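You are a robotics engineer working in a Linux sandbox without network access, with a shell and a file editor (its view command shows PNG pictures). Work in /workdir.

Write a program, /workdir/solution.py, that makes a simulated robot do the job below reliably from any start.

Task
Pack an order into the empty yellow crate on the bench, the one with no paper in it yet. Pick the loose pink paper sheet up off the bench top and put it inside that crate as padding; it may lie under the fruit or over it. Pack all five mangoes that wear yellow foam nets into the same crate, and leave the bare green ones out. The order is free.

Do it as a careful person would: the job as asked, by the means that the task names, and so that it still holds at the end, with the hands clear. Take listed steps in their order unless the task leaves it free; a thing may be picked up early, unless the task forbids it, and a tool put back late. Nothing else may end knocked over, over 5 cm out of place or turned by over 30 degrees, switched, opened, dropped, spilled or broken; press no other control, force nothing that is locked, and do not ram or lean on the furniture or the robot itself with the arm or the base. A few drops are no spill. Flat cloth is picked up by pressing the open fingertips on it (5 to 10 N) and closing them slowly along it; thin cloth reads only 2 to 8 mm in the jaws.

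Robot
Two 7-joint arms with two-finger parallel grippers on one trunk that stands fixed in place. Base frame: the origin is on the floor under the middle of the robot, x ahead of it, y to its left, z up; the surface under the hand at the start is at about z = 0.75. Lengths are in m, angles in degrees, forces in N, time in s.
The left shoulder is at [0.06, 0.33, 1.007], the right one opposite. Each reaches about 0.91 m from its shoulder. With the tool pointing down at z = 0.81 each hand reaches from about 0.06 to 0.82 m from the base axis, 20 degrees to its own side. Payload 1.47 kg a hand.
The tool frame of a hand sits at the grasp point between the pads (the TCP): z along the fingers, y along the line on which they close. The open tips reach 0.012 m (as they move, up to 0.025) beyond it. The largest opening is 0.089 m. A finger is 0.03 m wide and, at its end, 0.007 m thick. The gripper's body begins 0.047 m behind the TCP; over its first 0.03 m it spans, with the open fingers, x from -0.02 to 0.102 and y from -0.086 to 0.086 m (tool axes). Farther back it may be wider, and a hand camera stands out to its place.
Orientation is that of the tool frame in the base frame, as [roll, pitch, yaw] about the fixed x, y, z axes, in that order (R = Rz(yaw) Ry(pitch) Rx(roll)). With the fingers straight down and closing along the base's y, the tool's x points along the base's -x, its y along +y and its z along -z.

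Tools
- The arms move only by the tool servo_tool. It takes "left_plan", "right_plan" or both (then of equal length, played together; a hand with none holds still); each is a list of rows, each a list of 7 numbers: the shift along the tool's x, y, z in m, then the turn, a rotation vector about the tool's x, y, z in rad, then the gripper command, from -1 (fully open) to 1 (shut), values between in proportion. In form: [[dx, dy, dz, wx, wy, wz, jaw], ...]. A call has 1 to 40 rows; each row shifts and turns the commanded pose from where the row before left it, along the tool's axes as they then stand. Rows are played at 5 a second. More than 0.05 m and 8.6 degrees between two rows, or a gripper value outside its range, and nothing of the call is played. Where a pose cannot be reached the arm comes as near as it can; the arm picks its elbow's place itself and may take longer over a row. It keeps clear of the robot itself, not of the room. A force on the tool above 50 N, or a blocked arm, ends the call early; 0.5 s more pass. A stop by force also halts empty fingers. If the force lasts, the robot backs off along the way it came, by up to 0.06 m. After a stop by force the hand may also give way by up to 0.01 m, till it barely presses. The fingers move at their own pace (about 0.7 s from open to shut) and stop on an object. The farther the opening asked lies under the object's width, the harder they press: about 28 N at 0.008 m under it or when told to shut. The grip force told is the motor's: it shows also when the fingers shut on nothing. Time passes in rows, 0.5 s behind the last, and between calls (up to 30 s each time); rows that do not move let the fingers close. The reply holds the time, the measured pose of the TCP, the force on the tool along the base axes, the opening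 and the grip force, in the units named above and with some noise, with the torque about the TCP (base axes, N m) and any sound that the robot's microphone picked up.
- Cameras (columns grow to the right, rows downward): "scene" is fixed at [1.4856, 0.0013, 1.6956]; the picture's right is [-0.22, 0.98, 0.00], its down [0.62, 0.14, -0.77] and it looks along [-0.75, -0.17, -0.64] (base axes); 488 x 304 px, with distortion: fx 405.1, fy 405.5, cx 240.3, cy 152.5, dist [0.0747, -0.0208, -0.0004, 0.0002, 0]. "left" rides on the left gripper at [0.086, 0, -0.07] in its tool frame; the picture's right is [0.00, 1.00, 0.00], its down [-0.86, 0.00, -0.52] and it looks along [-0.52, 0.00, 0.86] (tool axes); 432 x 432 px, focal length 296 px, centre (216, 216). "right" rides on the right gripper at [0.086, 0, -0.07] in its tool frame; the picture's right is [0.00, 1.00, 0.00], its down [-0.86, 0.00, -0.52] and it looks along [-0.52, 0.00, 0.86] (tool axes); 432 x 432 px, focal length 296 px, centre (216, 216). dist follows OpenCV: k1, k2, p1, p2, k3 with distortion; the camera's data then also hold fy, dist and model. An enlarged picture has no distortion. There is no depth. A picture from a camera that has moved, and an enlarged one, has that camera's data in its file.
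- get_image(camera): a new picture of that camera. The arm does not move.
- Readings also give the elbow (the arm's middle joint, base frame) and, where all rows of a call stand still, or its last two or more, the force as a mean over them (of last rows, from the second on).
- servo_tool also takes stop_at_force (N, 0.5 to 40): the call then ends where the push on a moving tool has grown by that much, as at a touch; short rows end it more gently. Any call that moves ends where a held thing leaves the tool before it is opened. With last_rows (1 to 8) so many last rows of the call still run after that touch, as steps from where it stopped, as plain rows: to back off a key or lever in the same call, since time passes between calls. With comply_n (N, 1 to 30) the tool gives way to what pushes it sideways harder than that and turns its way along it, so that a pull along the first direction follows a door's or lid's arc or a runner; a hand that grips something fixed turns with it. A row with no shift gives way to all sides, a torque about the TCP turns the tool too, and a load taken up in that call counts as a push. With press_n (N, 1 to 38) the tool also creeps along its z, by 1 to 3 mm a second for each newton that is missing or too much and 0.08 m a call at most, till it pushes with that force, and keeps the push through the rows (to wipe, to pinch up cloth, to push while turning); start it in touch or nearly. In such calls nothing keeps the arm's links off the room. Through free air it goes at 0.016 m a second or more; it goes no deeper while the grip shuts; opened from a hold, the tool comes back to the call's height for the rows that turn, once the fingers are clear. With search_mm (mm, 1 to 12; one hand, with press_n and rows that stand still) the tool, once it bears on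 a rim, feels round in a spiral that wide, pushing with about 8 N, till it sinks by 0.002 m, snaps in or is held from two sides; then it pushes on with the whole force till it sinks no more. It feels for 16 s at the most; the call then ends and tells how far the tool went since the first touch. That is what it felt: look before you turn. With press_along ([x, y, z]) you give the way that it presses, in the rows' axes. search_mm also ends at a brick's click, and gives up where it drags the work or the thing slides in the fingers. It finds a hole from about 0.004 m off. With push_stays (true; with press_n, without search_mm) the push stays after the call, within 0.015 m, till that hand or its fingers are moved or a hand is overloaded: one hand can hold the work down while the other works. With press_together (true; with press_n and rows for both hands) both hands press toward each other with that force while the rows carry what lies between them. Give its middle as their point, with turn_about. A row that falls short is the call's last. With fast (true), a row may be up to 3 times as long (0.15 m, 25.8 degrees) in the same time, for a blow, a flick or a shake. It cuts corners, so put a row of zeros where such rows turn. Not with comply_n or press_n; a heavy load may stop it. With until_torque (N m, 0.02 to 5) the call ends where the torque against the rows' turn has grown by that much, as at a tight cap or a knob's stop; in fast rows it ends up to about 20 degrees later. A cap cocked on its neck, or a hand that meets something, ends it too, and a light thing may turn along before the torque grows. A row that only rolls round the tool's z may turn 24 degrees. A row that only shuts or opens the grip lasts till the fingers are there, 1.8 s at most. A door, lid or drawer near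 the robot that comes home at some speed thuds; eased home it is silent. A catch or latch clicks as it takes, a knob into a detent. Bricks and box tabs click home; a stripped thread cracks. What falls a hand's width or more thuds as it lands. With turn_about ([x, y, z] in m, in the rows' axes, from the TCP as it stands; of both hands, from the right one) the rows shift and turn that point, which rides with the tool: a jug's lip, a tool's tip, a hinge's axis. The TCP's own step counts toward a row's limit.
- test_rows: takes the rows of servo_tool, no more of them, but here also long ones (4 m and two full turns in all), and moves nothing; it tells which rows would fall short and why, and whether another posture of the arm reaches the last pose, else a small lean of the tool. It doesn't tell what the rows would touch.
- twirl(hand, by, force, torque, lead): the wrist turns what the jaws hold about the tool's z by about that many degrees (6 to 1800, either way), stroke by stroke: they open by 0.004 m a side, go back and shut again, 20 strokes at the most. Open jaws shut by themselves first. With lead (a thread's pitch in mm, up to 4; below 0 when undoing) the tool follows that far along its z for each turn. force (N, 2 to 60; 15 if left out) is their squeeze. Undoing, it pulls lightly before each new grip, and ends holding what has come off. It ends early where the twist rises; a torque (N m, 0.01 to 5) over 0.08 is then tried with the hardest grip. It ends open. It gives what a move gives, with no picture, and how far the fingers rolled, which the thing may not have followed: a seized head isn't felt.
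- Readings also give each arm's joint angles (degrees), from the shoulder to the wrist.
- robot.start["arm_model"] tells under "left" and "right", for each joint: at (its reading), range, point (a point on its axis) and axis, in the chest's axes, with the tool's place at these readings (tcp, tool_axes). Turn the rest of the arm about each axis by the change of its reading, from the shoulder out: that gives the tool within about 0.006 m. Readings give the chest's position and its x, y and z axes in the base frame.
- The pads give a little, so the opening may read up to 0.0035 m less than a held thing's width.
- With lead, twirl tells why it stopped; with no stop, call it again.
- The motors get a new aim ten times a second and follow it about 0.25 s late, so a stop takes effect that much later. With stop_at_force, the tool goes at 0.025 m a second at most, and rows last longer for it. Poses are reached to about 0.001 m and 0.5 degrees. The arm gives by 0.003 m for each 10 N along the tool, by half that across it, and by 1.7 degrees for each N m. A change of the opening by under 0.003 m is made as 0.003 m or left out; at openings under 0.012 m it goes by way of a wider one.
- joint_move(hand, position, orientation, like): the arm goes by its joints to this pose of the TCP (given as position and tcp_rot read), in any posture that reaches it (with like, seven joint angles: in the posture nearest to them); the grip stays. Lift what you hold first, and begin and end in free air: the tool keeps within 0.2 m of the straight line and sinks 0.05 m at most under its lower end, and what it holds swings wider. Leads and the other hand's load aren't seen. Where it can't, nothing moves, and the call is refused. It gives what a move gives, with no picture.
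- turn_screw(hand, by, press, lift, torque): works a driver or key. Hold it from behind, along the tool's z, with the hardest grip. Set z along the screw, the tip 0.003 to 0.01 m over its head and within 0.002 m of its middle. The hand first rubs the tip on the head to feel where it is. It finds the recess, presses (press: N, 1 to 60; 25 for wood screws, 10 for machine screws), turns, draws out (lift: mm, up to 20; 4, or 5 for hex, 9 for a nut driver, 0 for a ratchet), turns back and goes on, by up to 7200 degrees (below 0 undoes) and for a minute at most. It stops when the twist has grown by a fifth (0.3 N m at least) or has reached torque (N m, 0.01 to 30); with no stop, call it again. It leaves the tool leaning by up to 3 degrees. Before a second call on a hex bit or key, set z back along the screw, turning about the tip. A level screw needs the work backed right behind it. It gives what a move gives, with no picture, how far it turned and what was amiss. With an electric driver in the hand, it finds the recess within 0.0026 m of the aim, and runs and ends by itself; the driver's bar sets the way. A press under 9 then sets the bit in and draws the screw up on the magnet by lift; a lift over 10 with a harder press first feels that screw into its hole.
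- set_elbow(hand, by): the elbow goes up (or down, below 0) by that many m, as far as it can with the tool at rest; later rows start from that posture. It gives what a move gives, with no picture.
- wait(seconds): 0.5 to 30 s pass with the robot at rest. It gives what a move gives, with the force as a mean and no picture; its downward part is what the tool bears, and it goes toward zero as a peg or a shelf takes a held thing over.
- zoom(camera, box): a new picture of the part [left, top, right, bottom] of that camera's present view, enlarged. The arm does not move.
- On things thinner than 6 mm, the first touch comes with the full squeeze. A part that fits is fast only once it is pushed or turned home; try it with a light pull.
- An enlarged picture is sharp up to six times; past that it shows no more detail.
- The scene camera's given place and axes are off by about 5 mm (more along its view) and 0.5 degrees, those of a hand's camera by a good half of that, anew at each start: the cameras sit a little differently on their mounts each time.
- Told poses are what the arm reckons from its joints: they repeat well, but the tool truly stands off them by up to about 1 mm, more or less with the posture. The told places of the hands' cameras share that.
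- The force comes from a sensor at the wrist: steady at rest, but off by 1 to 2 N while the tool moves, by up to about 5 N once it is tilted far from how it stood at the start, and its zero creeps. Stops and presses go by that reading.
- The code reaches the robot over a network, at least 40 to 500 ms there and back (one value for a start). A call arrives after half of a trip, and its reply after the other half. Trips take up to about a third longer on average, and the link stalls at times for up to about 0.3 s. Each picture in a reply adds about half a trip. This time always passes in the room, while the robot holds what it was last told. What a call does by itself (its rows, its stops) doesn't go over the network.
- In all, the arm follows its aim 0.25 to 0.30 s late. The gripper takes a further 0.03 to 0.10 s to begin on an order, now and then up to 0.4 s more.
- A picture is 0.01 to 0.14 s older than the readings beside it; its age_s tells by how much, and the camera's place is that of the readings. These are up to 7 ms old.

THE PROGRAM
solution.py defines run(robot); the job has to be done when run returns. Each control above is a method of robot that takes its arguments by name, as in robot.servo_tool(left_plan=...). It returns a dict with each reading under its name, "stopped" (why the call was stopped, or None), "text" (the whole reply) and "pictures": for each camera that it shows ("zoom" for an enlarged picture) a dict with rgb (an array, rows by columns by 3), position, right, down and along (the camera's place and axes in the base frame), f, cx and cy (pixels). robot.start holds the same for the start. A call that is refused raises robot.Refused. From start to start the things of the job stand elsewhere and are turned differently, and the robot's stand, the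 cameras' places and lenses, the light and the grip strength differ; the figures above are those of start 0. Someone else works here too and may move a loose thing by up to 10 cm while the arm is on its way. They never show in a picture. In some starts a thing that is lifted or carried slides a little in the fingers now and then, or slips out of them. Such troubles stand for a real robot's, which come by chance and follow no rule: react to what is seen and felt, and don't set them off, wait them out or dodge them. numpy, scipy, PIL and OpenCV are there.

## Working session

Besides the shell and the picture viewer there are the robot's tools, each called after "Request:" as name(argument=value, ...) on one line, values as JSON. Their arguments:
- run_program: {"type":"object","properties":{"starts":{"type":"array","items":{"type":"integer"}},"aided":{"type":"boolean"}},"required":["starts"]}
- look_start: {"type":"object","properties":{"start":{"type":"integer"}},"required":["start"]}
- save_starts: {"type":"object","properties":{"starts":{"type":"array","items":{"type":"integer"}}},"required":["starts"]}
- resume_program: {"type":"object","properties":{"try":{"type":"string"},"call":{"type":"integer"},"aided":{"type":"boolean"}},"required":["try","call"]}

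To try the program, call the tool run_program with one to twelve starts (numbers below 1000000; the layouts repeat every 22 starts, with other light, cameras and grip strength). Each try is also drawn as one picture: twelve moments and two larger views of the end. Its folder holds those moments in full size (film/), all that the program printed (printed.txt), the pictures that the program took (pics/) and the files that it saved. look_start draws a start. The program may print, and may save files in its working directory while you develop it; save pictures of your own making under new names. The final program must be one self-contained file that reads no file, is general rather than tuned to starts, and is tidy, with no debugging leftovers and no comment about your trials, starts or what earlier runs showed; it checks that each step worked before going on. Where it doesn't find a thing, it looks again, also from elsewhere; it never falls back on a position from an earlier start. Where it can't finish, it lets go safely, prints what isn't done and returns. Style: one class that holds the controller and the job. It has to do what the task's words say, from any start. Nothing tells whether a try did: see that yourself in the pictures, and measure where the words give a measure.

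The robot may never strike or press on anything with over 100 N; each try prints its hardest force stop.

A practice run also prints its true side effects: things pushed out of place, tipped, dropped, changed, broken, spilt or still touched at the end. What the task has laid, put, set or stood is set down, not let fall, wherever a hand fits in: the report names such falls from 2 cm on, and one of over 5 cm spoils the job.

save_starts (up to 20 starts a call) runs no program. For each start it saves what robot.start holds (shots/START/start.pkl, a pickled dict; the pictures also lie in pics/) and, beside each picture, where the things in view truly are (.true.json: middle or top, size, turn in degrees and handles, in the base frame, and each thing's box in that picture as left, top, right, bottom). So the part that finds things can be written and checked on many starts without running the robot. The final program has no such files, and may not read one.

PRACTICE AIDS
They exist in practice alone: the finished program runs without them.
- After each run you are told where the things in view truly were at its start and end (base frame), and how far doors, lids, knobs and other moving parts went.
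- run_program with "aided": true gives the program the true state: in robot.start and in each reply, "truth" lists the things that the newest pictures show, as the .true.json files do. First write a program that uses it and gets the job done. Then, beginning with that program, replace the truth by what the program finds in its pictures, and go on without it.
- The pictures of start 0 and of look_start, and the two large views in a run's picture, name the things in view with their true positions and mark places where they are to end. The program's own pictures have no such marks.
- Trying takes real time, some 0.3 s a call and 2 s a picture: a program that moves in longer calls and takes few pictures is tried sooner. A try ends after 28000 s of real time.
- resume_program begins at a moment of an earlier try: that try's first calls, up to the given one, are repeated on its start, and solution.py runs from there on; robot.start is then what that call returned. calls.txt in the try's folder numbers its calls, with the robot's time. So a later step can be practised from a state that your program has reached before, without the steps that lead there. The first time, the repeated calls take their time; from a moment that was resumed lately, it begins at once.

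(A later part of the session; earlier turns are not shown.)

```bash
cd /workdir; ls; ls dev runs; wc dev/final.py; cat dev/harness.py
```

```text
dev
pics
runs
shots
solution.py
start0
dev:
base.py
build.sh
col.py
cr.py
e1.py
final.py
g.py
harness.py
kin.py
lp.py
m.png
mont.py
p
pics.py
see.py
sheet.py
sim.py
sum.py
t1.py
t2.py
t3.py
w.py

runs:
002_start1
003_start4
004_start4
005_start4
006_start0
006_start1
006_start10
006_start2
006_start3
006_start4
006_start5
006_start6
006_start7
006_start8
006_start9
007_start10
008_start1
008_start4
009_start0
009_start1
009_start10
009_start9
010_start2
010_start22
010_start23
010_start3
010_start31
010_start32
010_start4
010_start5
010_start6
010_start7
010_start8
  888  5205 47528 dev/final.py


# ======== dev harness
import time as _t
np.set_printoptions(precision=3, suppress=True, linewidth=200)
_log = open('log.txt', 'w')
def _fmt(x):
    if isinstance(x, SimpleNamespace): return '{' + ' '.join(f'{k}={_fmt(v)}' for k, v in vars(x).items() if k not in ('discs',) and np.size(v) < 20) + '}'
    if isinstance(x, dict): return '<pic>' if 'rgb' in x else '{' + ' '.join(f'{k}={_fmt(v)}' for k, v in x.items()) + '}'
    if isinstance(x, (list, tuple)): return '[' + ', '.join(_fmt(v) for v in x[:8]) + ']'
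    if isinstance(x, np.ndarray): return str(x).replace('\n', '') if x.size < 30 else '<arr>'
    if isinstance(x, (float, np.floating)): return '%.3f' % x
    return str(x)
def _say(*a): print(*a, file=_log, flush=True)
class _Proxy:
    def __init__(s, r): s._r = r; s.start = r.start; s.Refused = r.Refused; s.n = 0
    def __getattr__(s, name):
        def call(**kw):
            s.n += 1
            rep = getattr(s._r, name)(**kw)
            if name == 'get_image': _say(f'   #{s.n} pic', kw['camera'])
            else:
                hs = [h for h in HANDS if h + '_plan' in kw or kw.get('hand') == h]
                _say(f'   #{s.n} {name} t={rep["time"]}', {k: v for k, v in kw.items() if k in ('stop_at_force', 'press_n')} or '', (rep['stopped'] or '')[:130], [x for x in rep['text'].split('\n') if 'sound' in x] or '')
                for h in hs: _say('        ', h[0], rep[h + '_position'], 'F', rep[h + '_contact_force'], 'gap', rep[h + '_finger_gap'], rep[h + '_grasp_force'], 'q', [round(v) for v in rep[h + '_joint angles']], 'ext %.3f' % s.k.elbow_extent('left', np.array(rep['left_joint angles'])) if h == 'left' else '')
            return rep
        return call
def _wrap(name, pre=False):
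    f = getattr(Packer, name)
    def g(self, *a, **k):
        if pre: _say('>>', name, _fmt(a))
        try: out = f(self, *a, **k)
        except Exception as e: _say('!!', name, repr(e)); raise
        if name == 'survey': _say('== survey crate', self.crate, 'scene', self.crate_in_scene, 'sheet', self.sheet_packed, '\n' + '\n'.join('      ' + _fmt(x) + (' IN' if self.packed(x) else '') for x in self.fruit))
        elif not pre: _say('<<', name, _fmt(out))
        return out
    setattr(Packer, name, g)
for _n in ('pack_sheet', 'pack_mango', 'set_on_bench', 'survey'): _wrap(_n, True)
for _n in ('find_sheet', 'sheet_still_there', 'track_crate', 'sight', 'reach_for_mango', 'plan_slot', 'set_down'): _wrap(_n)
def run(robot):
    p = _Proxy(robot); p.k = Packer(p); p.k.run()
```

```bash
cd /workdir; sed -n 1,480p dev/final.py
```

```text
"""Packs the pink paper sheet and the five netted mangoes into the empty yellow crate.

A pose is [x, y, z, yaw, lean_x, lean_y] in m and degrees: yaw is the side on which the hand's
camera stands, and the fingers lean from straight down toward (lean_x, lean_y).
A place on the bench is [x, y, heading].
"""
import functools
from types import SimpleNamespace

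import cv2
import numpy as np
from scipy import ndimage, optimize
from scipy.spatial.transform import Rotation

HANDS = ("left", "right")
OTHER = {"left": "right", "right": "left"}
SIDE = {"left": 1.0, "right": -1.0}
SHOULDER = {"left": np.array([0.06, 0.33, 1.007]), "right": np.array([0.06, -0.33, 1.007])}
OPEN = 0.0887                       # widest opening of the jaws
WALL_SIDE_LIMIT = 0.465             # the room's wall runs close by the left arm

BENCH = 0.75
RIM = BENCH + 0.15
FRUIT_Z = BENCH + 0.032             # middle of a mango on the bench
PACKED_Z = FRUIT_Z + 0.01           # and of one in the crate
TRAVEL_Z = RIM + 0.075
STAND_OFF = 0.085                   # the fingers start their last approach this far back
CRATE_RIM = np.array([0.176, 0.256])    # half sizes, across and along
CRATE_FOOT = np.array([0.166, 0.246])
MANGO = np.array([0.075, 0.035])        # half length and half width
NET_GIVE = 0.005                    # a foam net may be brushed, a wall may not
ORDER = 5
PITCH = 10.0                        # usual lean of a grasp; leaning fingers reach farther
GRIP = 11.0                         # N: holds a mango without bruising it

PARK = {"left": np.array([0.51, 0.24, 1.25, 0, 26, 0]),
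        "right": np.array([0.45, -0.57, 1.25, 0, 22, 0])}
LOOKOUTS = (("left", [0.38, 0.15, 1.25, 0, 15, 0]), ("right", [0.42, -0.15, 1.25, 0, 15, 0]),
            ("left", [0.62, 0.24, 1.25, 0, 40, 0]), ("right", [0.35, -0.72, 1.25, -30, 20, -10]),
            ("right", [0.58, -0.55, 1.25, 0, 38, 0]))

CELL = 0.0025                       # pictures are redrawn from above on this grid
GRID = np.stack(np.meshgrid(np.arange(0.1, 1.2, CELL), np.arange(-1.0, 0.6, CELL),
                            indexing="ij"), -1)


class Packer:
    """The controller of both arms and the packing job."""

    def __init__(self, robot):
        self.robot = robot
        self.now = robot.start
        self.opening = {hand: OPEN for hand in HANDS}
        self.cast = {}
        self.crate = None
        self.crate_in_scene = None
        self.views = []
        self.fruit = []
        self.sheet_packed = False
        self.handed_to = None
        self.pitch_held = PITCH
        self.tried = []

    # ---------------------------------------------------------------- geometry

    @staticmethod
    def unit(degrees):
        return np.stack([np.cos(np.radians(degrees)), np.sin(np.radians(degrees))], -1)

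    @staticmethod
    def heading(vector):
        return np.degrees(np.arctan2(vector[..., 1], vector[..., 0]))

    @staticmethod
    def wrap(degrees, period=360.0):
        return (degrees + period / 2) % period - period / 2

    def frame(self, place):
        """The two axes of a place, as rows."""
        return self.unit(place[2] + np.array([0.0, 90.0]))

    def local(self, place, points):
        return (points[..., :2] - place[:2]) @ self.frame(place).T

    def outside(self, place, half, points, corner=0.0):
        """How far points lie outside a rectangle with round corners (below 0: inside)."""
        over = np.abs(self.local(place, points)) - half + corner
        return np.linalg.norm(np.maximum(over, 0), axis=-1) + np.minimum(over.max(-1), 0) - corner

    @staticmethod
    def axes(poses):
        """The tool's axes, as columns, for one pose or many."""
        yaw, lean_x, lean_y = np.radians(np.asarray(poses, float)[..., 3:]).T
        lean = Rotation.from_rotvec(np.stack([lean_y, -lean_x, 0 * yaw], -1))
        turn = Rotation.from_rotvec(np.stack([0 * yaw, 0 * yaw, yaw], -1))
        return (lean * turn).as_matrix() * [1, -1, -1]

    def backed(self, poses, by):
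        """Poses drawn back along the fingers."""
        poses = np.array(poses, float)
        poses[..., :3] -= by * self.axes(poses)[..., 2]
        return poses

    @staticmethod
    def at_height(poses, z):
        poses = np.array(poses, float)
        poses[..., 2] = z
        return poses

    @staticmethod
    def between(start, goals, step=0.04):
        """Poses a row apart on straight lines through the goals; the last axis but one is the hand."""
        path = [np.asarray(start, float)]
        for goal in goals:
            change = goal - path[-1]
            rows = max(np.linalg.norm(change[..., :3], axis=-1).max() / step,
                       np.linalg.norm(change[..., 3:], axis=-1).max() / 7.5, 1)
            path += list(np.linspace(path[-1], goal, int(np.ceil(rows)) + 1)[1:])

    # ---------------------------------------------------------------- arms

    def pose(self, hand):
        """The measured pose, its yaw counted so that it tells how the wrist is wound."""
        position = np.array(self.now[hand + "_position"])
        axes = Rotation.from_euler("xyz", self.now[hand + "_tcp_rot"], degrees=True).as_matrix()
        lean = np.degrees(np.arccos(np.clip(-axes[2, 2], -1, 1))) * self.unit(self.heading(axes[:, 2]))
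        yaw = -self.heading(self.axes([0, 0, 0, 0, *lean]).T @ axes[:, 0])
        wound = self.heading(position - SHOULDER[hand]) + SIDE[hand] * self.now[hand + "_joint angles"][6]
        return np.array([*position, wound + self.wrap(yaw - wound), *lean])

    def gap(self, hand):
        return self.now[hand + "_finger_gap"]

    def squeeze(self, hand):
        return self.now[hand + "_grasp_force"]

    def move(self, step=0.04, guard=None, **routes):
        """Takes hands through their poses together. With a guard (N), returns whether they touched."""
        hands = list(routes)
        goals = np.stack([np.reshape(routes[hand], (-1, 6)) for hand in hands], 1)
        path = self.between([self.pose(hand) for hand in hands], goals, step)
        plans = {}
        for hand, poses in zip(hands, path.swapaxes(0, 1)):
            turn = Rotation.from_matrix(self.axes(poses))
            back = turn[:-1].inv()
            jaw = np.full(len(poses) - 1, 1 - 2 * self.opening[hand] / OPEN)
            plans[hand + "_plan"] = np.column_stack(
                [back.apply(np.diff(poses[:, :3], axis=0)), (back * turn[1:]).as_rotvec(), jaw])
        options = {"stop_at_force": guard} if guard else {}
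        for first in range(0, len(path) - 1, 40):
            part = {name: rows[first:first + 40].tolist() for name, rows in plans.items()}
            self.now = self.robot.servo_tool(**part, **options)
            if self.now["stopped"]:
                break
        if guard:
            return bool(self.now["stopped"])
        for hand, goal in zip(hands, goals[-1]):
            if np.linalg.norm(self.pose(hand)[:3] - goal[:3]) > 0.02:
                raise RuntimeError(f"the {hand} hand fell short ({self.now['stopped']})")
        return False

    def set_jaws(self, hands, *openings, **options):
        """Plays one still row for each opening."""
        rows = [[0, 0, 0, 0, 0, 0, float(1 - 2 * opening / OPEN)] for opening in openings]
        self.now = self.robot.servo_tool(**{hand + "_plan": rows for hand in hands}, **options)
        self.opening.update({hand: openings[-1] for hand in hands})

    def reach_left(self, hand, poses):
        """How much farther the arm could stretch at these poses (below 0: out of reach)."""
        fingers = self.axes(poses)[..., 2]
        wrist = poses[..., :3] - 0.247 * fingers - SHOULDER[hand]
        along = (wrist * fingers).sum(-1)
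        across = np.sqrt((wrist ** 2).sum(-1) - along ** 2) - 0.076
        stretch = np.hypot(along, across)
        return np.minimum(0.635 - stretch, stretch - 0.15)

    def linkage(self, hand, joints):
        """The tool's position and axes, and each joint's axis and point, at these joint angles."""
        model = self.robot.start["arm_model"][hand]
        turn, shift = np.array(self.now["chest axes"]).T, np.array(self.now["chest position"])
        axes, points = [], []
        for axis, point, angle in zip(np.array(model["axis"]), np.array(model["point"]),
                                      np.radians(joints - np.array(model["at"]))):
            axes.append(turn @ axis)
            points.append(turn @ point + shift)
            turn = turn @ cv2.Rodrigues(axis * angle)[0]
            shift = points[-1] - turn @ point
        return (turn @ model["tcp"] + shift, turn @ np.array(model["tool_axes"]).T,
                np.array(axes), np.array(points))

    def solve(self, hand, joints, pose, free=np.ones(7)):
        """The least change of the free joints that brings the tool to a nearby pose."""
        wanted = self.axes(pose)
        for _ in range(3):
            position, tool, axes, points = self.linkage(hand, joints)
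            error = np.r_[pose[:3] - position, cv2.Rodrigues(wanted @ tool.T)[0].ravel()]
            jacobian = np.vstack([np.cross(axes, position - points).T, axes.T]) * free
            joints = joints + np.degrees(
                jacobian.T @ np.linalg.solve(jacobian @ jacobian.T + 1e-4 * np.eye(6), error))
        return joints

    def elbow_extent(self, hand, joints):
        """How far the elbow's housing stands out toward the wall."""
        _, _, axes, points = self.linkage(hand, joints)
        return points[3, 1] + 0.11 * abs(axes[3, 1]) + 0.05 * np.hypot(axes[3, 0], axes[3, 2])

    def tuck_elbow(self, hand, route):
        """Swings the elbow, with the tool at rest, so that on this route it stays up and off the wall."""
        start = self.pose(hand)
        path = self.between(start, np.reshape(route, (-1, 6)))
        postures = []
        for swing in (0, 15, -15, 30, -30, 45, -45, 60, -60):
            joints = np.array(self.now[hand + "_joint angles"], float)
            for _ in range(abs(swing) // 5):
                joints[2] += 5 * np.sign(swing)
                joints = self.solve(hand, joints, start, free=np.arange(7) != 2)
            posture, fault = joints, 0.0
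            for pose in path:
                joints = self.solve(hand, joints, pose)
                twist = 0.0005 * (abs(joints[2]) - 55)
                fault = max(fault, twist, self.elbow_extent(hand, joints) - WALL_SIDE_LIMIT)
            postures.append((fault + 1e-4 * abs(swing), swing, posture))
            if fault == 0:
                break
        _, swing, posture = min(postures, key=lambda entry: entry[0])
        if swing:
            self.now = self.robot.joint_move(hand=hand, position=self.now[hand + "_position"],
                                             orientation=self.now[hand + "_tcp_rot"], like=posture.tolist())

    def travel(self, **routes):
        """A move through free air."""
        for hand, route in routes.items():
            self.tuck_elbow(hand, route)
        self.move(**routes)

    def rise(self, hands=HANDS):
        """Lifts low hands above the crate's rim, drawing them in where the arm is at full stretch."""
        routes = {}
        for hand in hands:
            pose = self.pose(hand)
            if pose[2] < TRAVEL_Z - 0.02:
                routes[hand] = self.at_height(pose, TRAVEL_Z)
                short = max(-self.reach_left(hand, routes[hand]), 0)
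                routes[hand][:2] -= short * self.unit(self.heading(pose[:3] - SHOULDER[hand]))
        if routes:
            self.move(step=0.025, **routes)

    def park(self, hands=HANDS):
        away = [hand for hand in hands if np.abs(self.pose(hand) - PARK[hand])[:3].max() > 0.02]
        if away:
            self.travel(**{hand: PARK[hand] for hand in away})

    # ---------------------------------------------------------------- seeing

    @staticmethod
    def hues(rgb):
        """Redness and blueness, both independent of brightness."""
        red, green, blue = np.moveaxis(rgb + np.float32(1), -1, 0)
        return 2 * (red - green) / (red + green), blue / green

    def look(self, camera):
        """A new picture. A camera's colour cast is taken from its fullest view of the crate's yellow."""
        picture = dict(self.robot.get_image(camera=camera)["pictures"][camera], camera=camera)
        rgb = cv2.GaussianBlur(picture["rgb"], (0, 0), 1.5)
        red, blue = self.hues(rgb)
        yellow = (blue < 0.3) & (red > 0.1) & (red < 0.5) & (rgb[..., 1] > 50)
        if yellow.sum() > self.cast.get(camera, (1500, 0))[0]:
            purest = yellow & (blue <= np.median(blue[yellow]))
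            self.cast[camera] = (yellow.sum(), np.median(red[purest]) - 0.28)
        return picture

    def from_above(self, picture, z):
        """Redraws a picture as a map of the level z, and sorts its cells by colour."""
        eye = np.array(picture["position"])
        rays = np.dstack([GRID, np.full(GRID.shape[:2], z)]) - eye
        depth = np.maximum(rays @ picture["along"], 1e-3)
        x, y = (np.clip(rays @ picture[axis] / depth, -1.2, 1.2) for axis in ("right", "down"))
        k1, k2 = picture.get("dist", (0, 0))[:2]
        bulge = 1 + k1 * (x * x + y * y) + k2 * (x * x + y * y) ** 2
        columns = np.float32(picture["cx"] + picture["f"] * x * bulge)
        rows = np.float32(picture["cy"] + picture.get("fy", picture["f"]) * y * bulge)

        rgb = picture["rgb"]
        gripper = np.zeros(rgb.shape[:2], bool)
        if picture["camera"] != "scene":
            gripper = cv2.blur(rgb, (3, 3)).max(-1) < 55
            gripper[:230] = gripper[:, 135:297] = False
            gripper[378:] = True
        clear = np.uint8(~ndimage.binary_dilation(gripper, iterations=3))
        seen = cv2.remap(clear, columns, rows, cv2.INTER_NEAREST) > 0

        pixels_a_cell = CELL * picture["f"] / max(eye[2] - z, 0.1)
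        smooth = cv2.GaussianBlur(np.float32(rgb), (0, 0), max(pixels_a_cell / 2, 0.5))
        flat = cv2.remap(smooth, columns, rows, cv2.INTER_LINEAR, borderMode=cv2.BORDER_REPLICATE)
        flat = cv2.GaussianBlur(flat, (0, 0), 1.0)
        red, blue = self.hues(flat)
        red -= self.cast.get(picture["camera"], (0, 0))[1]
        return SimpleNamespace(
            eye=eye, seen=seen, mesh=blue - red > 0.19,
            net=seen & (red < 0.16) & (blue < 0.58) & (blue > 0.2),
            green=seen & (red < -0.1) & (blue >= 0.58) & (blue < 1.1),
            yellow=seen & (red >= 0.16) & (red < 0.6) & (blue < 0.42),
            wood=seen & (red > 0.08) & (red < 0.4) & (blue > 0.55) & (blue < 0.9) & (flat[..., 0] > 70),
            pink=seen & (red > 0.65) & (blue > 1.0))

    @staticmethod
    def cleaned(mask, close, drop):
        """Fills gaps narrower than close, then drops specks narrower than drop (m)."""
        mask = np.uint8(mask)
        for operation, width in ((cv2.MORPH_CLOSE, close), (cv2.MORPH_OPEN, drop)):
            disc = cv2.getStructuringElement(cv2.MORPH_ELLIPSE, (int(width / CELL) | 1,) * 2)
            mask = cv2.morphologyEx(mask, operation, disc)
        return mask > 0

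    def spot_crate(self, pictures):
        """Roughly where the empty crate is: the one wide patch that is yellow all through."""
        yellow = np.any([self.from_above(picture, RIM - 0.05).yellow for picture in pictures], 0)
        depth = ndimage.distance_transform_edt(np.pad(self.cleaned(yellow, 0.03, 0.03), 1))[1:-1, 1:-1] * CELL
        return np.r_[GRID[depth > 0.8 * depth.max()].mean(0), 0] if depth.max() > 0.09 else None

    def fit_crate(self, picture, guess, span=0.13, turn=20):
        """Fits the crate's outline to the edge of the yellow near a guess; None if it isn't there."""
        above = self.from_above(picture, RIM)
        yellow = np.float32(self.cleaned(above.yellow, 0.015, 0.005))
        normals = np.repeat([[1.0, 0], [-1, 0], [0, 1], [0, -1]], 14, 0)
        outline = normals + normals[:, ::-1] * np.tile(np.linspace(-0.8, 0.8, 14), 4)[:, None]
        shrink = (above.eye[2] - RIM) / (above.eye[2] - BENCH)

        def match(centres, heading, field, reach):
            frame = self.frame([0, 0, heading])
            outward = normals @ frame
            rim = centres[..., None, :] + (outline * CRATE_RIM) @ frame
            foot = centres[..., None, :] + (outline * CRATE_FOOT) @ frame
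            foot = above.eye[:2] + (foot - above.eye[:2]) * shrink
            edge = np.where(((foot - rim) * outward).sum(-1, keepdims=True) > 0, foot, rim)
            cells = np.moveaxis(np.array([edge - reach * outward, edge + reach * outward]) - GRID[0, 0], -1, 0) / CELL
            inner, outer = ndimage.map_coordinates(field, cells, order=1)
            return ((inner - outer) * ndimage.map_coordinates(above.seen, cells[:, 1], order=0)).mean(-1)

        steps = np.arange(-span, span + 0.005, 0.01)
        centres = guess[:2] + np.stack(np.meshgrid(steps, steps), -1).reshape(-1, 2)
        headings = guess[2] + np.arange(-turn, turn + 1, 4.0)
        coarse = cv2.GaussianBlur(yellow, (0, 0), 2.0)
        scores = np.array([match(centres, heading, coarse, 0.01) for heading in headings])
        row, column = np.unravel_index(scores.argmax(), scores.shape)
        start = np.r_[centres[column], headings[row]]
        fine = cv2.GaussianBlur(yellow, (0, 0), 1.6)
        best = optimize.minimize(lambda place: -match(place[:2], place[2], fine, 0.004), start, method="Nelder-Mead",
                                 options={"initial_simplex": start + np.vstack([np.zeros(3), np.diag([0.004, 0.004, 1.5])])})
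        return best.x if scores.max() > 0.35 else None

    def find_fruit(self, above):
        """Every mango on a map, netted or bare, by fitting ovals to the patches of net and peel."""
        fruit = ndimage.binary_fill_holes(self.cleaned(above.net | above.green, 0.008, 0.015))
        cells = np.arange(-40, 41) * CELL
        offsets = np.stack(np.meshgrid(cells, cells, indexing="ij"), -1)
        headings = np.arange(0, 180, 15.0)

        def oval(place, points, grown=0.0):
            return np.linalg.norm(self.local(place, points) / (MANGO + grown), axis=-1) < 1

        templates = []
        for heading in headings:
            core, halo = (oval(np.r_[0, 0, heading], offsets, grown) for grown in (-0.002, 0.015))
            templates.append(np.float32(core / core.sum() - 0.3 * (halo & ~core) / (halo & ~core).sum()))

        found = []
        labels, _ = ndimage.label(fruit)
        for label, box in enumerate(ndimage.find_objects(labels), 1):
            box = tuple(slice(max(part.start - 20, 0), part.stop + 20) for part in box)
            left, points = labels[box] == label, GRID[box]
            while left.sum() * CELL ** 2 > 0.003:
                scores = np.array([cv2.filter2D(np.float32(left), -1, template, borderType=cv2.BORDER_CONSTANT)
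                                   for template in templates])
                turn, row, column = np.unravel_index(scores.argmax(), scores.shape)
                if scores.max() < 0.38:
                    break
                place = np.r_[points[row, column], headings[turn]]
                for _ in range(3):
                    own = left & oval(place, points, np.array([0.025, 0.012]))
                    thickness = ndimage.distance_transform_edt(own)[own]
                    spread = np.cov(points[own].T)
                    place = np.r_[np.average(points[own], 0, thickness), self.heading(np.linalg.eigh(spread)[1][:, 1])]
                shown = above.seen[box][oval(place, points, 0.012)].mean()
                slant = np.linalg.norm(place[:2] - above.eye[:2]) / (above.eye[2] - FRUIT_Z)
                netted = (above.net & above.mesh)[box][own].mean() > 0.45
                found.append(SimpleNamespace(place=place, netted=netted,
                                             whole=shown > 0.9 and scores.max() > 0.65,
                                             quality=scores.max() + shown - 0.4 * slant))
                left &= ~own
        return found

    def merged(self, sightings):
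        """Keeps the first sighting of each mango."""
        kept = []
        for new in sightings:
            if all(np.linalg.norm(self.local(old.place, new.place) / [0.085, 0.05]) > 1 for old in kept):
                kept.append(new)
        return kept

    def find_sheet(self, pictures):
        """The place (heading across its length) and half sizes of the pink on the bench, or None."""
        pink = np.any([self.from_above(picture, BENCH).pink for picture in pictures], 0)
        pink = self.cleaned(pink, 0.005, 0.02) & (self.outside(self.crate, CRATE_RIM, GRID) > 0)
        if pink.sum() * CELL ** 2 < 0.015:
            return None
        centre, _, angle = cv2.minAreaRect(np.float32(GRID[pink]))
        place = np.r_[centre, self.wrap(angle, 90)]
        return SimpleNamespace(place=place, half=np.abs(self.local(place, GRID[pink])).max(0))

    def sheet_still_there(self, sheet):
        """Whether all cameras see pink, and no bare bench, where the sheet is believed to be."""
        beyond = self.outside(sheet.place, sheet.half, GRID)
        for camera, slack in (("left", 0.015), ("right", 0.015), ("scene", 0.025)):
            above = self.from_above(self.look(camera), BENCH)
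            wrong = above.pink & (beyond > slack) & (beyond < 0.15) | above.wood & (beyond < -slack)
            if self.cleaned(wrong, 0.003, 0.01).sum() * CELL ** 2 > 0.001:
                return False
        return True

    def sheet_in_crate(self, picture):
        """Whether a picture from above the crate shows the sheet within the rim and none of it beyond."""
        pink = self.cleaned(self.from_above(picture, RIM).pink, 0.003, 0.012)
        beyond = self.outside(self.crate, CRATE_RIM, GRID[pink], 0.035)
        return (beyond < 0).sum() * CELL ** 2 > 0.008 and (beyond > -0.005).sum() * CELL ** 2 < 0.001

    def packed(self, fruit):
        return self.outside(self.crate, CRATE_RIM, fruit.place) < 0

    def netted(self, packed):
        return [fruit for fruit in self.fruit if fruit.netted and self.packed(fruit) == packed]

    def view_crate(self, hand):
        """Looks down into the crate, and measures it and the fruit in it anew."""
        for _ in range(3):
            aim = self.crate[:2] + [-0.17, 0.02 * SIDE[hand]]
            pose = np.array([*aim, 1.25, 0, 38, 0])
            while self.reach_left(hand, pose) < 0:
                pose[:2] -= 0.01 * self.unit(self.heading(pose[:3] - SHOULDER[hand]))
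            self.travel(**{hand: pose})
            picture = self.look(hand)
            crate = self.fit_crate(picture, self.crate, turn=88)
            if crate is None:
                raise RuntimeError("the crate isn't where it was seen")
            change = np.r_[crate[:2] - self.crate[:2], self.wrap(crate[2] - self.crate[2], 180)]
            moved = np.linalg.norm(change * [1, 1, 0.004])
            self.crate = self.crate + change * (0.5 if moved < 0.018 and self.views else 1)
            if moved < 0.06:
                break
        self.sheet_packed = self.sheet_in_crate(picture)
        return picture

    def survey(self, hand):
        """Finds the crate and all fruit, looking from more places if some of the order is missing."""
        self.opening = {side: OPEN for side in HANDS}
        if self.crate is None:
            self.park()
            self.crate = self.spot_crate([self.look(camera) for camera in (*HANDS, "scene")])
        lookouts = list(LOOKOUTS)
        while self.crate is None:
            if not lookouts:
                raise RuntimeError("no empty crate in sight")
            self.crate = self.spot_crate([self.look_from(*lookouts.pop(0))])
        self.park((OTHER[hand],))
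        self.views = [self.view_crate(hand)]
        sightings = self.find_fruit(self.from_above(self.views[0], PACKED_Z))
        self.park()
        self.crate_in_scene = self.fit_crate(self.look("scene"), self.crate, span=0.03, turn=4)
        for lookout in (*((side, PARK[side]) for side in HANDS), *LOOKOUTS):
            self.views.append(self.look_from(*lookout))
            found = self.find_fruit(self.from_above(self.views[-1], FRUIT_Z))
            sightings += [fruit for fruit in found if not self.packed(fruit)]
            self.fruit = self.merged(sorted(sightings, key=lambda fruit: -fruit.quality))
            if len(self.views) > len(HANDS) and sum(fruit.netted for fruit in self.fruit) >= ORDER:
                break

    def look_from(self, hand, pose):
        """A picture from a high pose, after which the hand is parked again."""
        away = not np.allclose(pose, PARK[hand])
```

```bash
cd /workdir; sed -n 480,900p dev/final.py
```

```text
        away = not np.allclose(pose, PARK[hand])
        if away:
            self.travel(**{hand: np.array(pose, float)})
        picture = self.look(hand)
        self.park()
        return picture

    def track_crate(self):
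        """Follows the crate with the fixed camera while the hands are full; returns whether it moved."""
        if self.crate_in_scene is None:
            return False
        now = self.fit_crate(self.look("scene"), self.crate_in_scene, turn=32)
        if now is None or np.linalg.norm((now - self.crate_in_scene) * [1, 1, 0.004]) < 0.02:
            return False
        crate = self.crate + now - self.crate_in_scene
        for fruit in self.netted(packed=True):
            fruit.place = np.r_[crate[:2] + self.local(self.crate, fruit.place) @ self.frame(crate),
                                fruit.place[2] + crate[2] - self.crate[2]]
        self.crate, self.crate_in_scene = crate, now
        return True

    # ---------------------------------------------------------------- planning

    @staticmethod
    def hand_balls(opening):
        """Balls (x, y, z, radius) in the tool frame that cover the hand."""
        half = opening / 2
        paired = [(0.009, half + 0.004, 0.008, 0.007), (-0.009, half + 0.004, 0.008, 0.007),
                  (0.007, half + 0.006, -0.018, 0.009), (-0.007, half + 0.006, -0.018, 0.009),
                  (0, half + 0.014, -0.045, 0.014), (0, 0.052 + half / 2, -0.07, 0.013),
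                  (0, 0.05, -0.1, 0.015), (0, 0.028, -0.075, 0.027)]
        single = [(0, 0, -0.12, 0.045), (0, 0, -0.17, 0.043), (0, 0, -0.24, 0.05), (-0.042, 0, -0.088, 0.018),
                  (-0.042, 0, -0.12, 0.018), (0.05, 0, -0.085, 0.02), (0.088, 0, -0.078, 0.024)]
        return np.array(paired + [(x, -y, z, radius) for x, y, z, radius in paired] + single)

    def clearance(self, centres, radii, fruit):
        """The least room between balls and the crate's walls, the given fruit and the room's wall."""
        beside = np.abs(self.outside(self.crate, CRATE_RIM - 0.01, centres, 0.025)) - 0.012
        over = centres[..., 2] - RIM
        room = np.where((beside > 0) & (over > 0), np.hypot(beside, over), np.maximum(beside, over))
        for other in fruit:
            along, across = np.moveaxis(np.abs(self.local(other.place, centres)), -1, 0)
            up = centres[..., 2] - (PACKED_Z if self.packed(other) else FRUIT_Z)
            core = np.sqrt(np.maximum(along - MANGO[0] + MANGO[1], 0) ** 2 + across ** 2 + up ** 2)
            room = np.minimum(room, core - MANGO[1] + NET_GIVE)
        limit = max([WALL_SIDE_LIMIT] + [other.place[1] + 0.13 for other in self.fruit])
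        return (np.minimum(room, limit - centres[..., 1]) - radii).min(-1)

    def leaning(self, yaws, pitches, rolls):
        """All [yaw, lean_x, lean_y] of these yaws with leans toward and across the camera's side."""
        yaw, pitch, roll = (part.ravel() for part in np.meshgrid(yaws, pitches, rolls))
        lean = pitch[:, None] * self.unit(yaw) + roll[:, None] * self.unit(yaw + 90)
        return np.column_stack([yaw, lean]), pitch, roll

    @staticmethod
    def crowding(room):
        """The cost of having little room."""
        return 1000 * np.maximum(0.013 - room, 0) + 4000 * np.maximum(0.005 - room, 0)

    def plan_grasp(self, hand, mango, keep_yaw=None):
        """The best grasp of a mango by this hand."""
        bearing = self.heading(mango.place[:2] - SHOULDER[hand][:2])
        yaws = bearing + self.wrap(mango.place[2] + np.array([0, 180]) - bearing)
        turns, pitch, roll = self.leaning(yaws[np.abs(yaws - bearing) < 135],
                                          np.arange(-30, 46, 5.0), np.arange(-40, 41, 5.0))
        poses = np.column_stack([np.tile([*mango.place[:2], FRUIT_Z - 0.001], (len(turns), 1)), turns])
        axes, balls = self.axes(poses), self.hand_balls(OPEN)
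        swept = np.vstack([balls - [0, 0, back, 0] for back in (0, 0.03, 0.06, 0.09)])
        centres = poses[:, None, :3] + swept[:, :3] @ axes.swapaxes(1, 2)
        room = self.clearance(centres, swept[:, 3], [fruit for fruit in self.fruit if fruit is not mango])
        room = np.minimum(room, (centres[..., 2] - swept[:, 3] - BENCH + 0.012).min(-1))
        reach = np.minimum(self.reach_left(hand, poses),
                           self.reach_left(hand, self.at_height(self.backed(poses, STAND_OFF), TRAVEL_Z)))
        cost = (0.3 * np.abs(pitch - PITCH) + 0.5 * np.maximum(-pitch, 0) + 0.5 * np.abs(roll)
                + 0.03 * np.abs(poses[:, 3] - (bearing if keep_yaw is None else keep_yaw))
                + self.crowding(room) + 400 * np.maximum(0.015 - reach, 0) + 1000 * (reach < 0))
        best = cost.argmin()
        return SimpleNamespace(hand=hand, pose=poses[best], pitch=pitch[best], room=room[best],
                               reachable=reach[best] >= 0, cost=cost[best])

    def set_downs(self, hand, pitch_held, spots, z):
        """Poses for setting a held mango down: for each spot and yaw the best lean, with its cost."""
        along = np.array([np.cos(np.radians(pitch_held)), 0, np.sin(np.radians(pitch_held))])
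        held = [(*(along * offset), radius - NET_GIVE) for offset, radius in
                ((0, 0.035), (0.025, 0.033), (-0.025, 0.033), (0.052, 0.025), (-0.052, 0.025))]
        balls = np.vstack([self.hand_balls(0.078), held])
        near = [fruit for fruit in self.fruit if np.linalg.norm(spots - fruit.place[:2], axis=1).min() < 0.15]
        bearing = self.heading(spots.mean(0) - SHOULDER[hand][:2])
        yaws = self.crate[2] + np.arange(-180, 180, 22.5)
        poses, costs = [], []
        for yaw in yaws[np.abs(yaws - bearing) < 120]:
            best = np.column_stack([spots, np.tile([z, yaw, 0, 0], (len(spots), 1))])
            least = np.full(len(spots), np.inf)
            for turn, pitch, roll in zip(*self.leaning(yaw, pitch_held + np.arange(-24, 25, 8.0),
                                                       np.arange(-24, 25, 8.0))):
                above = np.column_stack([spots, np.tile([TRAVEL_Z, *turn], (len(spots), 1))])
                usable = np.flatnonzero(self.reach_left(hand, above) > 0)
                if np.hypot(*turn[1:]) > 38 or not len(usable):
                    continue
                centres = best[usable, None, :3] + balls[:, :3] @ self.axes(above[0]).T
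                cost = (self.crowding(self.clearance(centres, balls[:, 3], near))
                        + 0.12 * abs(pitch - pitch_held) + 0.15 * abs(roll) + 0.01 * abs(yaw - bearing))
                better = cost < least[usable]
                least[usable[better]], best[usable[better], 3:] = cost[better], turn
            poses.append(best[np.isfinite(least)])
            costs.append(least[np.isfinite(least)])
        return np.concatenate(poses), np.concatenate(costs)

    def slots(self, hand, pitch_held, barred):
        """The better set-downs in the crate, each with the discs (mango, then fingers) that it covers."""
        inside = np.stack(np.meshgrid(np.arange(-0.1, 0.101, 0.0125), np.arange(-0.1875, 0.188, 0.0125)), -1)
        spots = self.crate[:2] + inside.reshape(-1, 2) @ self.frame(self.crate)
        for taken in [fruit.place for fruit in self.netted(packed=True)] + barred:
            spots = spots[np.linalg.norm(spots - taken[:2], axis=1) > 0.04]
        poses, costs = self.set_downs(hand, pitch_held, spots, PACKED_Z)
        good = costs < costs.min(initial=np.inf) + 25
        along, across = self.unit(poses[good, 3]), self.unit(poses[good, 3] + 90)
        discs = poses[good, None, :2] + np.stack(
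            [along * offset for offset in (-0.05, -0.025, 0, 0.025, 0.05)] + [across * 0.04, across * -0.04], 1)
        return [SimpleNamespace(hand=hand, pose=pose, cost=cost, discs=disc)
                for pose, cost, disc in zip(poses[good], costs[good], discs)]

    def plan_slot(self, hand, pitch_held, waiting, barred, may_hand_over):
        """The slot for the held mango that leaves slots for the waiting ones, given by their hands.

        A slot of the other hand costs extra, as the mango must be handed over by way of the bench.
        """
        usual = {side: self.slots(side, PITCH, barred) for side in HANDS}
        first = usual[hand] if pitch_held == PITCH else self.slots(hand, pitch_held, barred)
        tables = [first + usual[OTHER[hand]] * may_hand_over] + [usual["left"] + usual["right"]] * len(waiting)
        if not tables[0]:
            raise RuntimeError("no place in the crate can be reached")
        costs = [np.array([slot.cost + 8 * (slot.hand != owner) for slot in table])
                 for table, owner in zip(tables, [hand, *waiting])]
        discs = [np.array([slot.discs for slot in table]) @ [1, 1j] for table in tables]
        radii = np.array([0.025, 0.033, 0.035, 0.033, 0.025, 0.014, 0.014])
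        apart = radii[:, None] + radii - 2 * NET_GIVE
        apart[5:, 5:] = -1

        @functools.cache
        def clash(mine, other, index):
            room = np.abs(discs[mine][:, :, None] - discs[other][index]) - apart
            return self.crowding(room.min((1, 2)))

        def cost_beside(mine, chosen):
            return costs[mine] + sum(clash(min(mine, 1), min(other, 1), index)
                                     for other, index in enumerate(chosen) if other != mine)

        rng = np.random.default_rng(0)
        packings = []
        for _ in range(60):
            chosen = [rng.integers(len(table)) for table in tables]
            for mine in list(range(len(tables))) * 4:
                chosen[mine] = cost_beside(mine, chosen).argmin()
            total = sum(costs[mine][index] + cost_beside(mine, chosen)[index] for mine, index in enumerate(chosen))
            packings.append((total, chosen[0]))
        return tables[0][min(packings)[1]]

    def plan_bench_spot(self, hand, pitch_held):
        """A free place on the bench in front of the crate, which both hands reach."""
        middle = np.array([self.crate[0] - 0.36, self.crate[1] / 2])
        offsets = np.stack(np.meshgrid(np.arange(-0.02, 0.05, 0.02), np.arange(-0.14, 0.15, 0.02)), -1)
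        poses, costs = self.set_downs(hand, pitch_held, middle + offsets.reshape(-1, 2), FRUIT_Z)
        return poses[(costs + 50 * np.linalg.norm(poses[:, :2] - middle, axis=1) + 0.03 * np.abs(poses[:, 3])).argmin()]

    # ---------------------------------------------------------------- the sheet

    def astride(self, place, spread, z, lean=0.0, back=0.0):
        """Both hands' poses on either side of a place, with their cameras turned inward."""
        across, along = self.frame(place)
        return {hand: np.r_[place[:2] + SIDE[hand] * spread * along - back * across, z,
                            place[2] - SIDE[hand] * 90, lean * across] for hand in HANDS}

    def into_crate(self, spread):
        """Both hands' routes from above the crate to its floor, leaning no more than they must."""
        for back, lean in ((0.01, 15), (0.012, 20), (0.015, 25), (0.02, 30), (0.03, 33), (0.05, 35)):
            stops = [self.astride(self.crate, spread, z, lean, back + extra)
                     for z, extra in ((RIM + 0.14, 0.02), (RIM + 0.06, 0.005), (BENCH + 0.045, 0))]
            routes = {hand: np.array([stop[hand] for stop in stops]) for hand in HANDS}
            if all(self.reach_left(hand, routes[hand]).min() > 0 for hand in HANDS):
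                break
        return routes

    def holds_sheet(self, hand):
        return self.opening[hand] == 0 and self.gap(hand) > 0.0007

    def reach_for_sheet(self):
        """Brings the open fingers just over the sheet near both its ends, and returns it."""
        sheet = self.find_sheet(self.views)
        for lookout in LOOKOUTS:
            sheet = sheet or self.find_sheet([self.look_from(*lookout)])
        for _ in range(6):
            if sheet is None:
                break
            spread = np.clip(sheet.half[1] - 0.07, 0.13, 0.155)
            hover, low = (self.astride(sheet.place, spread, z) for z in (TRAVEL_Z, BENCH + 0.035))
            for hand, onward in self.into_crate(spread).items():
                self.tuck_elbow(hand, [hover[hand], low[hand], hover[hand], *onward])
            self.move(**hover)
            aim, sheet = sheet.place, self.find_sheet([self.look(hand) for hand in HANDS])
            if sheet and np.linalg.norm(sheet.place[:2] - aim[:2]) < 0.015:
                self.move(step=0.025, **self.astride(sheet.place, spread, BENCH + 0.035))
                if self.sheet_still_there(sheet):
                    return sheet
        raise RuntimeError("the sheet wasn't found lying still on the bench")

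    def pack_sheet(self):
        """Pinches the sheet up with both hands and lays it on the crate's floor."""
        sheet = self.reach_for_sheet()
        for hand in HANDS:
            if not self.move(step=0.004, guard=3, **{hand: self.at_height(self.pose(hand), BENCH)}):
                raise RuntimeError("the bench wasn't felt under the sheet")
        self.set_jaws(HANDS, OPEN, OPEN, OPEN, *np.linspace(OPEN, 0.013, 18), 0, 0, 0, 0, press_n=7)
        spread = np.linalg.norm((self.pose("left") - self.pose("right"))[:2]) / 2 - 0.001
        for z in (BENCH + 0.06, RIM + 0.16):
            self.move(step=0.02, **self.astride(sheet.place, spread, z))
            if not all(self.holds_sheet(hand) for hand in HANDS):
                raise RuntimeError("the sheet isn't in both hands")
        self.track_crate()
        for _ in range(3):
            routes = self.into_crate(spread)
            self.move(step=0.03, **{hand: route[0] for hand, route in routes.items()})
            if not self.track_crate():
                break
        self.move(step=0.02, **{hand: route[1] for hand, route in routes.items()})
        self.move(step=0.005, guard=8, **{hand: route[2] for hand, route in routes.items()})
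        self.set_jaws(HANDS, *np.linspace(0.015, 0.06, 4), 0.06)
        self.rise()

    # ---------------------------------------------------------------- the mangoes

    def holds_mango(self, hand):
        return self.gap(hand) > 0.045 and self.squeeze(hand) > 2.5

    def sight(self, hand, mango):
        """Looks from close by; returns the mango as it lies now, and whether it is still as it was."""
        above = self.from_above(self.look(hand), FRUIT_Z)
        found = [fruit for fruit in self.find_fruit(above) if not self.packed(fruit)]
        bare_bench = GRID[above.wood | above.pink]
        kept = [fruit for fruit in self.fruit
                if self.packed(fruit) or (np.linalg.norm(bare_bench - fruit.place[:2], axis=1) < 0.02).sum() < 60]
        whole = [fruit for fruit in found if fruit.whole]
        self.fruit = self.merged(whole + kept + found)
        now = min(self.netted(packed=False), default=None,
                  key=lambda fruit: np.linalg.norm(fruit.place[:2] - mango.place[:2]))
        if now is None or np.linalg.norm(now.place[:2] - mango.place[:2]) > 0.15:
            raise RuntimeError("the mango has gone from where it lay")
        change = np.r_[now.place[:2] - mango.place[:2], 0.001 * self.wrap(now.place[2] - mango.place[2], 180)]
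        return now, any(now is fruit for fruit in whole) and np.linalg.norm(change) < 0.022

    def reach_for_mango(self, hand, mango):
        """Brings the open fingers round a mango, following it if it is moved meanwhile."""
        grasp = self.plan_grasp(hand, mango)
        for _ in range(4):
            if not grasp.reachable:
                break
            ready = self.backed(grasp.pose, STAND_OFF)
            self.tuck_elbow(hand, [self.at_height(ready, TRAVEL_Z), ready, grasp.pose])
            self.move(**{hand: self.at_height(ready, TRAVEL_Z)})
            mango, steady = self.sight(hand, mango)
            grasp = self.plan_grasp(hand, mango, grasp.pose[3])
            if steady and abs(grasp.pose[3] - ready[3]) < 30:
                self.move(step=0.025, **{hand: self.backed(grasp.pose, STAND_OFF)})
                mango, steady = self.sight(hand, mango)
                grasp = self.plan_grasp(hand, mango, grasp.pose[3])
                if steady and abs(grasp.pose[3] - ready[3]) < 45:
                    self.move(step=0.02, **{hand: self.backed(grasp.pose, STAND_OFF - 0.015)})
                    self.move(step=0.005, guard=6, **{hand: grasp.pose})
                    if np.linalg.norm(self.pose(hand)[:3] - grasp.pose[:3]) < 0.012:
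                        return mango, grasp
                    self.move(step=0.02, **{hand: self.backed(grasp.pose, STAND_OFF)})
                self.rise([hand])
        raise RuntimeError("the fingers didn't get round the mango")

    def grip(self, hand):
        """Closes the jaws in small steps until they press with about GRIP."""
        while self.squeeze(hand) < GRIP - 2.5:
            touching = self.squeeze(hand) > 1.5
            step = max(0.0031, (GRIP - self.squeeze(hand)) / 1700 * touching)
            opening = min(self.opening[hand] - step, 0.077)
            if opening < 0.042:
                raise RuntimeError("there is no mango between the fingers")
            self.set_jaws([hand], opening, opening)

    def carry(self, hand, pose):
        """Moves a held mango in short legs, tightening the grip where it has slackened."""
        self.tuck_elbow(hand, pose)
        legs = len(self.between(self.pose(hand), [pose], 0.03)) // 9 + 1
        for stop in np.linspace(self.pose(hand), pose, legs + 1)[1:]:
            self.move(step=0.03, **{hand: stop})
            if not self.holds_mango(hand):
                raise RuntimeError("the mango slipped out of the fingers")
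            if self.squeeze(hand) < GRIP - 4:
                self.grip(hand)

    def set_down(self, hand, pose):
        """Lowers the mango till it rests and lets go; keeps it and returns False if it is held up too high."""
        for step in (0.005, 0.003, 0.003, 0.003):
            before = self.pose(hand)[2]
            self.move(step=step, guard=4, **{hand: self.at_height(pose, pose[2] - 0.02)})
            height = self.pose(hand)[2]
            if height < pose[2] + 0.008 or before - height < 0.003:
                break
        rests = height < pose[2] + 0.03
        if rests:
            self.set_jaws([hand], *[min(self.gap(hand) + 0.013, OPEN)] * 3)
        self.rise([hand])
        return rests

    def set_on_bench(self, hand):
        spot = self.plan_bench_spot(hand, self.pitch_held)
        self.carry(hand, self.at_height(spot, TRAVEL_Z))
        self.move(step=0.02, **{hand: self.at_height(spot, FRUIT_Z + 0.06)})
        if not self.set_down(hand, spot):
            raise RuntimeError("the place on the bench isn't free")

    @staticmethod
    def nearer_hand(mango):
        return "left" if mango.place[1] > -0.05 else "right"

    def choose_mango(self):
        """The next mango and its hand: one that was handed over, else the left arm's, the easiest first."""
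        choices = []
        for mango in self.netted(packed=False):
            tries = sum(np.linalg.norm(place - mango.place[:2]) < 0.04 for place in self.tried)
            for hand in HANDS:
                if SIDE[hand] * mango.place[1] > -0.25:
                    cost = self.plan_grasp(hand, mango).cost + 60 * tries
                    if hand == self.handed_to:
                        cost -= 100 * (abs(mango.place[1]) < 0.25) * (1 - abs(mango.place[1] + 0.05))
                    elif hand == self.nearer_hand(mango):
                        cost -= 40 if hand == "left" else 20
                    choices.append((cost, hand, mango))
        return min(choices, key=lambda choice: choice[0])[1:]

    def pack_mango(self, hand, mango):
        """Picks a mango and sets it in the crate, or on the bench for the other hand."""
        self.tried.append(mango.place[:2])
        may_hand_over, self.handed_to = self.handed_to is None, None
        mango, grasp = self.reach_for_mango(hand, mango)
        self.grip(hand)
        self.pitch_held = grasp.pitch
        self.fruit = [fruit for fruit in self.fruit if fruit is not mango]
        waiting = [self.nearer_hand(fruit) for fruit in self.netted(packed=False)]
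        barred = []
        slot = self.plan_slot(hand, grasp.pitch, waiting, barred, may_hand_over)
        ready = self.backed(grasp.pose, STAND_OFF)
        self.move(step=0.015, **{hand: ready})
        self.carry(hand, self.at_height(ready, TRAVEL_Z))
        while slot.hand == hand and len(barred) < 3:
            self.tuck_elbow(hand, [self.at_height(slot.pose, TRAVEL_Z), slot.pose])
            self.carry(hand, self.at_height(slot.pose, TRAVEL_Z))
            if not self.track_crate():
                if self.set_down(hand, slot.pose):
                    return
                barred.append(slot.pose)
            slot = self.plan_slot(hand, grasp.pitch, waiting, barred, may_hand_over)
        self.set_on_bench(hand)
        self.handed_to = OTHER[hand]

    # ---------------------------------------------------------------- the job

    def let_go(self):
        """Sets down whatever the hands still hold, and lifts them clear."""
        for hand in filter(self.holds_mango, HANDS):
            self.rise([hand])
            self.set_on_bench(hand)
        if any(self.holds_sheet(hand) for hand in HANDS):
            self.move(step=0.005, guard=5, **{hand: self.at_height(self.pose(hand), BENCH + 0.04) for hand in HANDS})
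            self.set_jaws(HANDS, 0.06, 0.06, 0.06)
        self.rise()

    def run(self):
        """Surveys the bench before each step, so that every step is checked and can be done again."""
        hand, sheet_tries = "right", 0
        for _ in range(22):
            try:
                self.let_go()
                self.survey(hand)
                if not self.sheet_packed and sheet_tries < 4:
                    sheet_tries += 1
                    self.pack_sheet()
                elif self.netted(packed=False):
                    hand, mango = self.choose_mango()
                    self.pack_mango(hand, mango)
                else:
                    break
            except (RuntimeError, self.robot.Refused) as trouble:
                print(f"Trying again: {trouble}.")
        self.finish()

    def finish(self):
        """Leaves the hands empty and clear, and tells what isn't done."""
        try:
            self.let_go()
            self.park()
        except (RuntimeError, self.robot.Refused) as trouble:
            print(f"Not done: the hands aren't parked, as {trouble}.")
        packed = len(self.netted(packed=True)) if self.fruit else 0
        if not self.sheet_packed:
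            print("Not done: the sheet isn't seen lying inside the crate.")
        if packed < ORDER:
            print(f"Not done: {packed} of {ORDER} netted mangoes are seen in the crate.")
        elif self.sheet_packed:
            print("The order is packed.")


def run(robot):
    Packer(robot).run()
```

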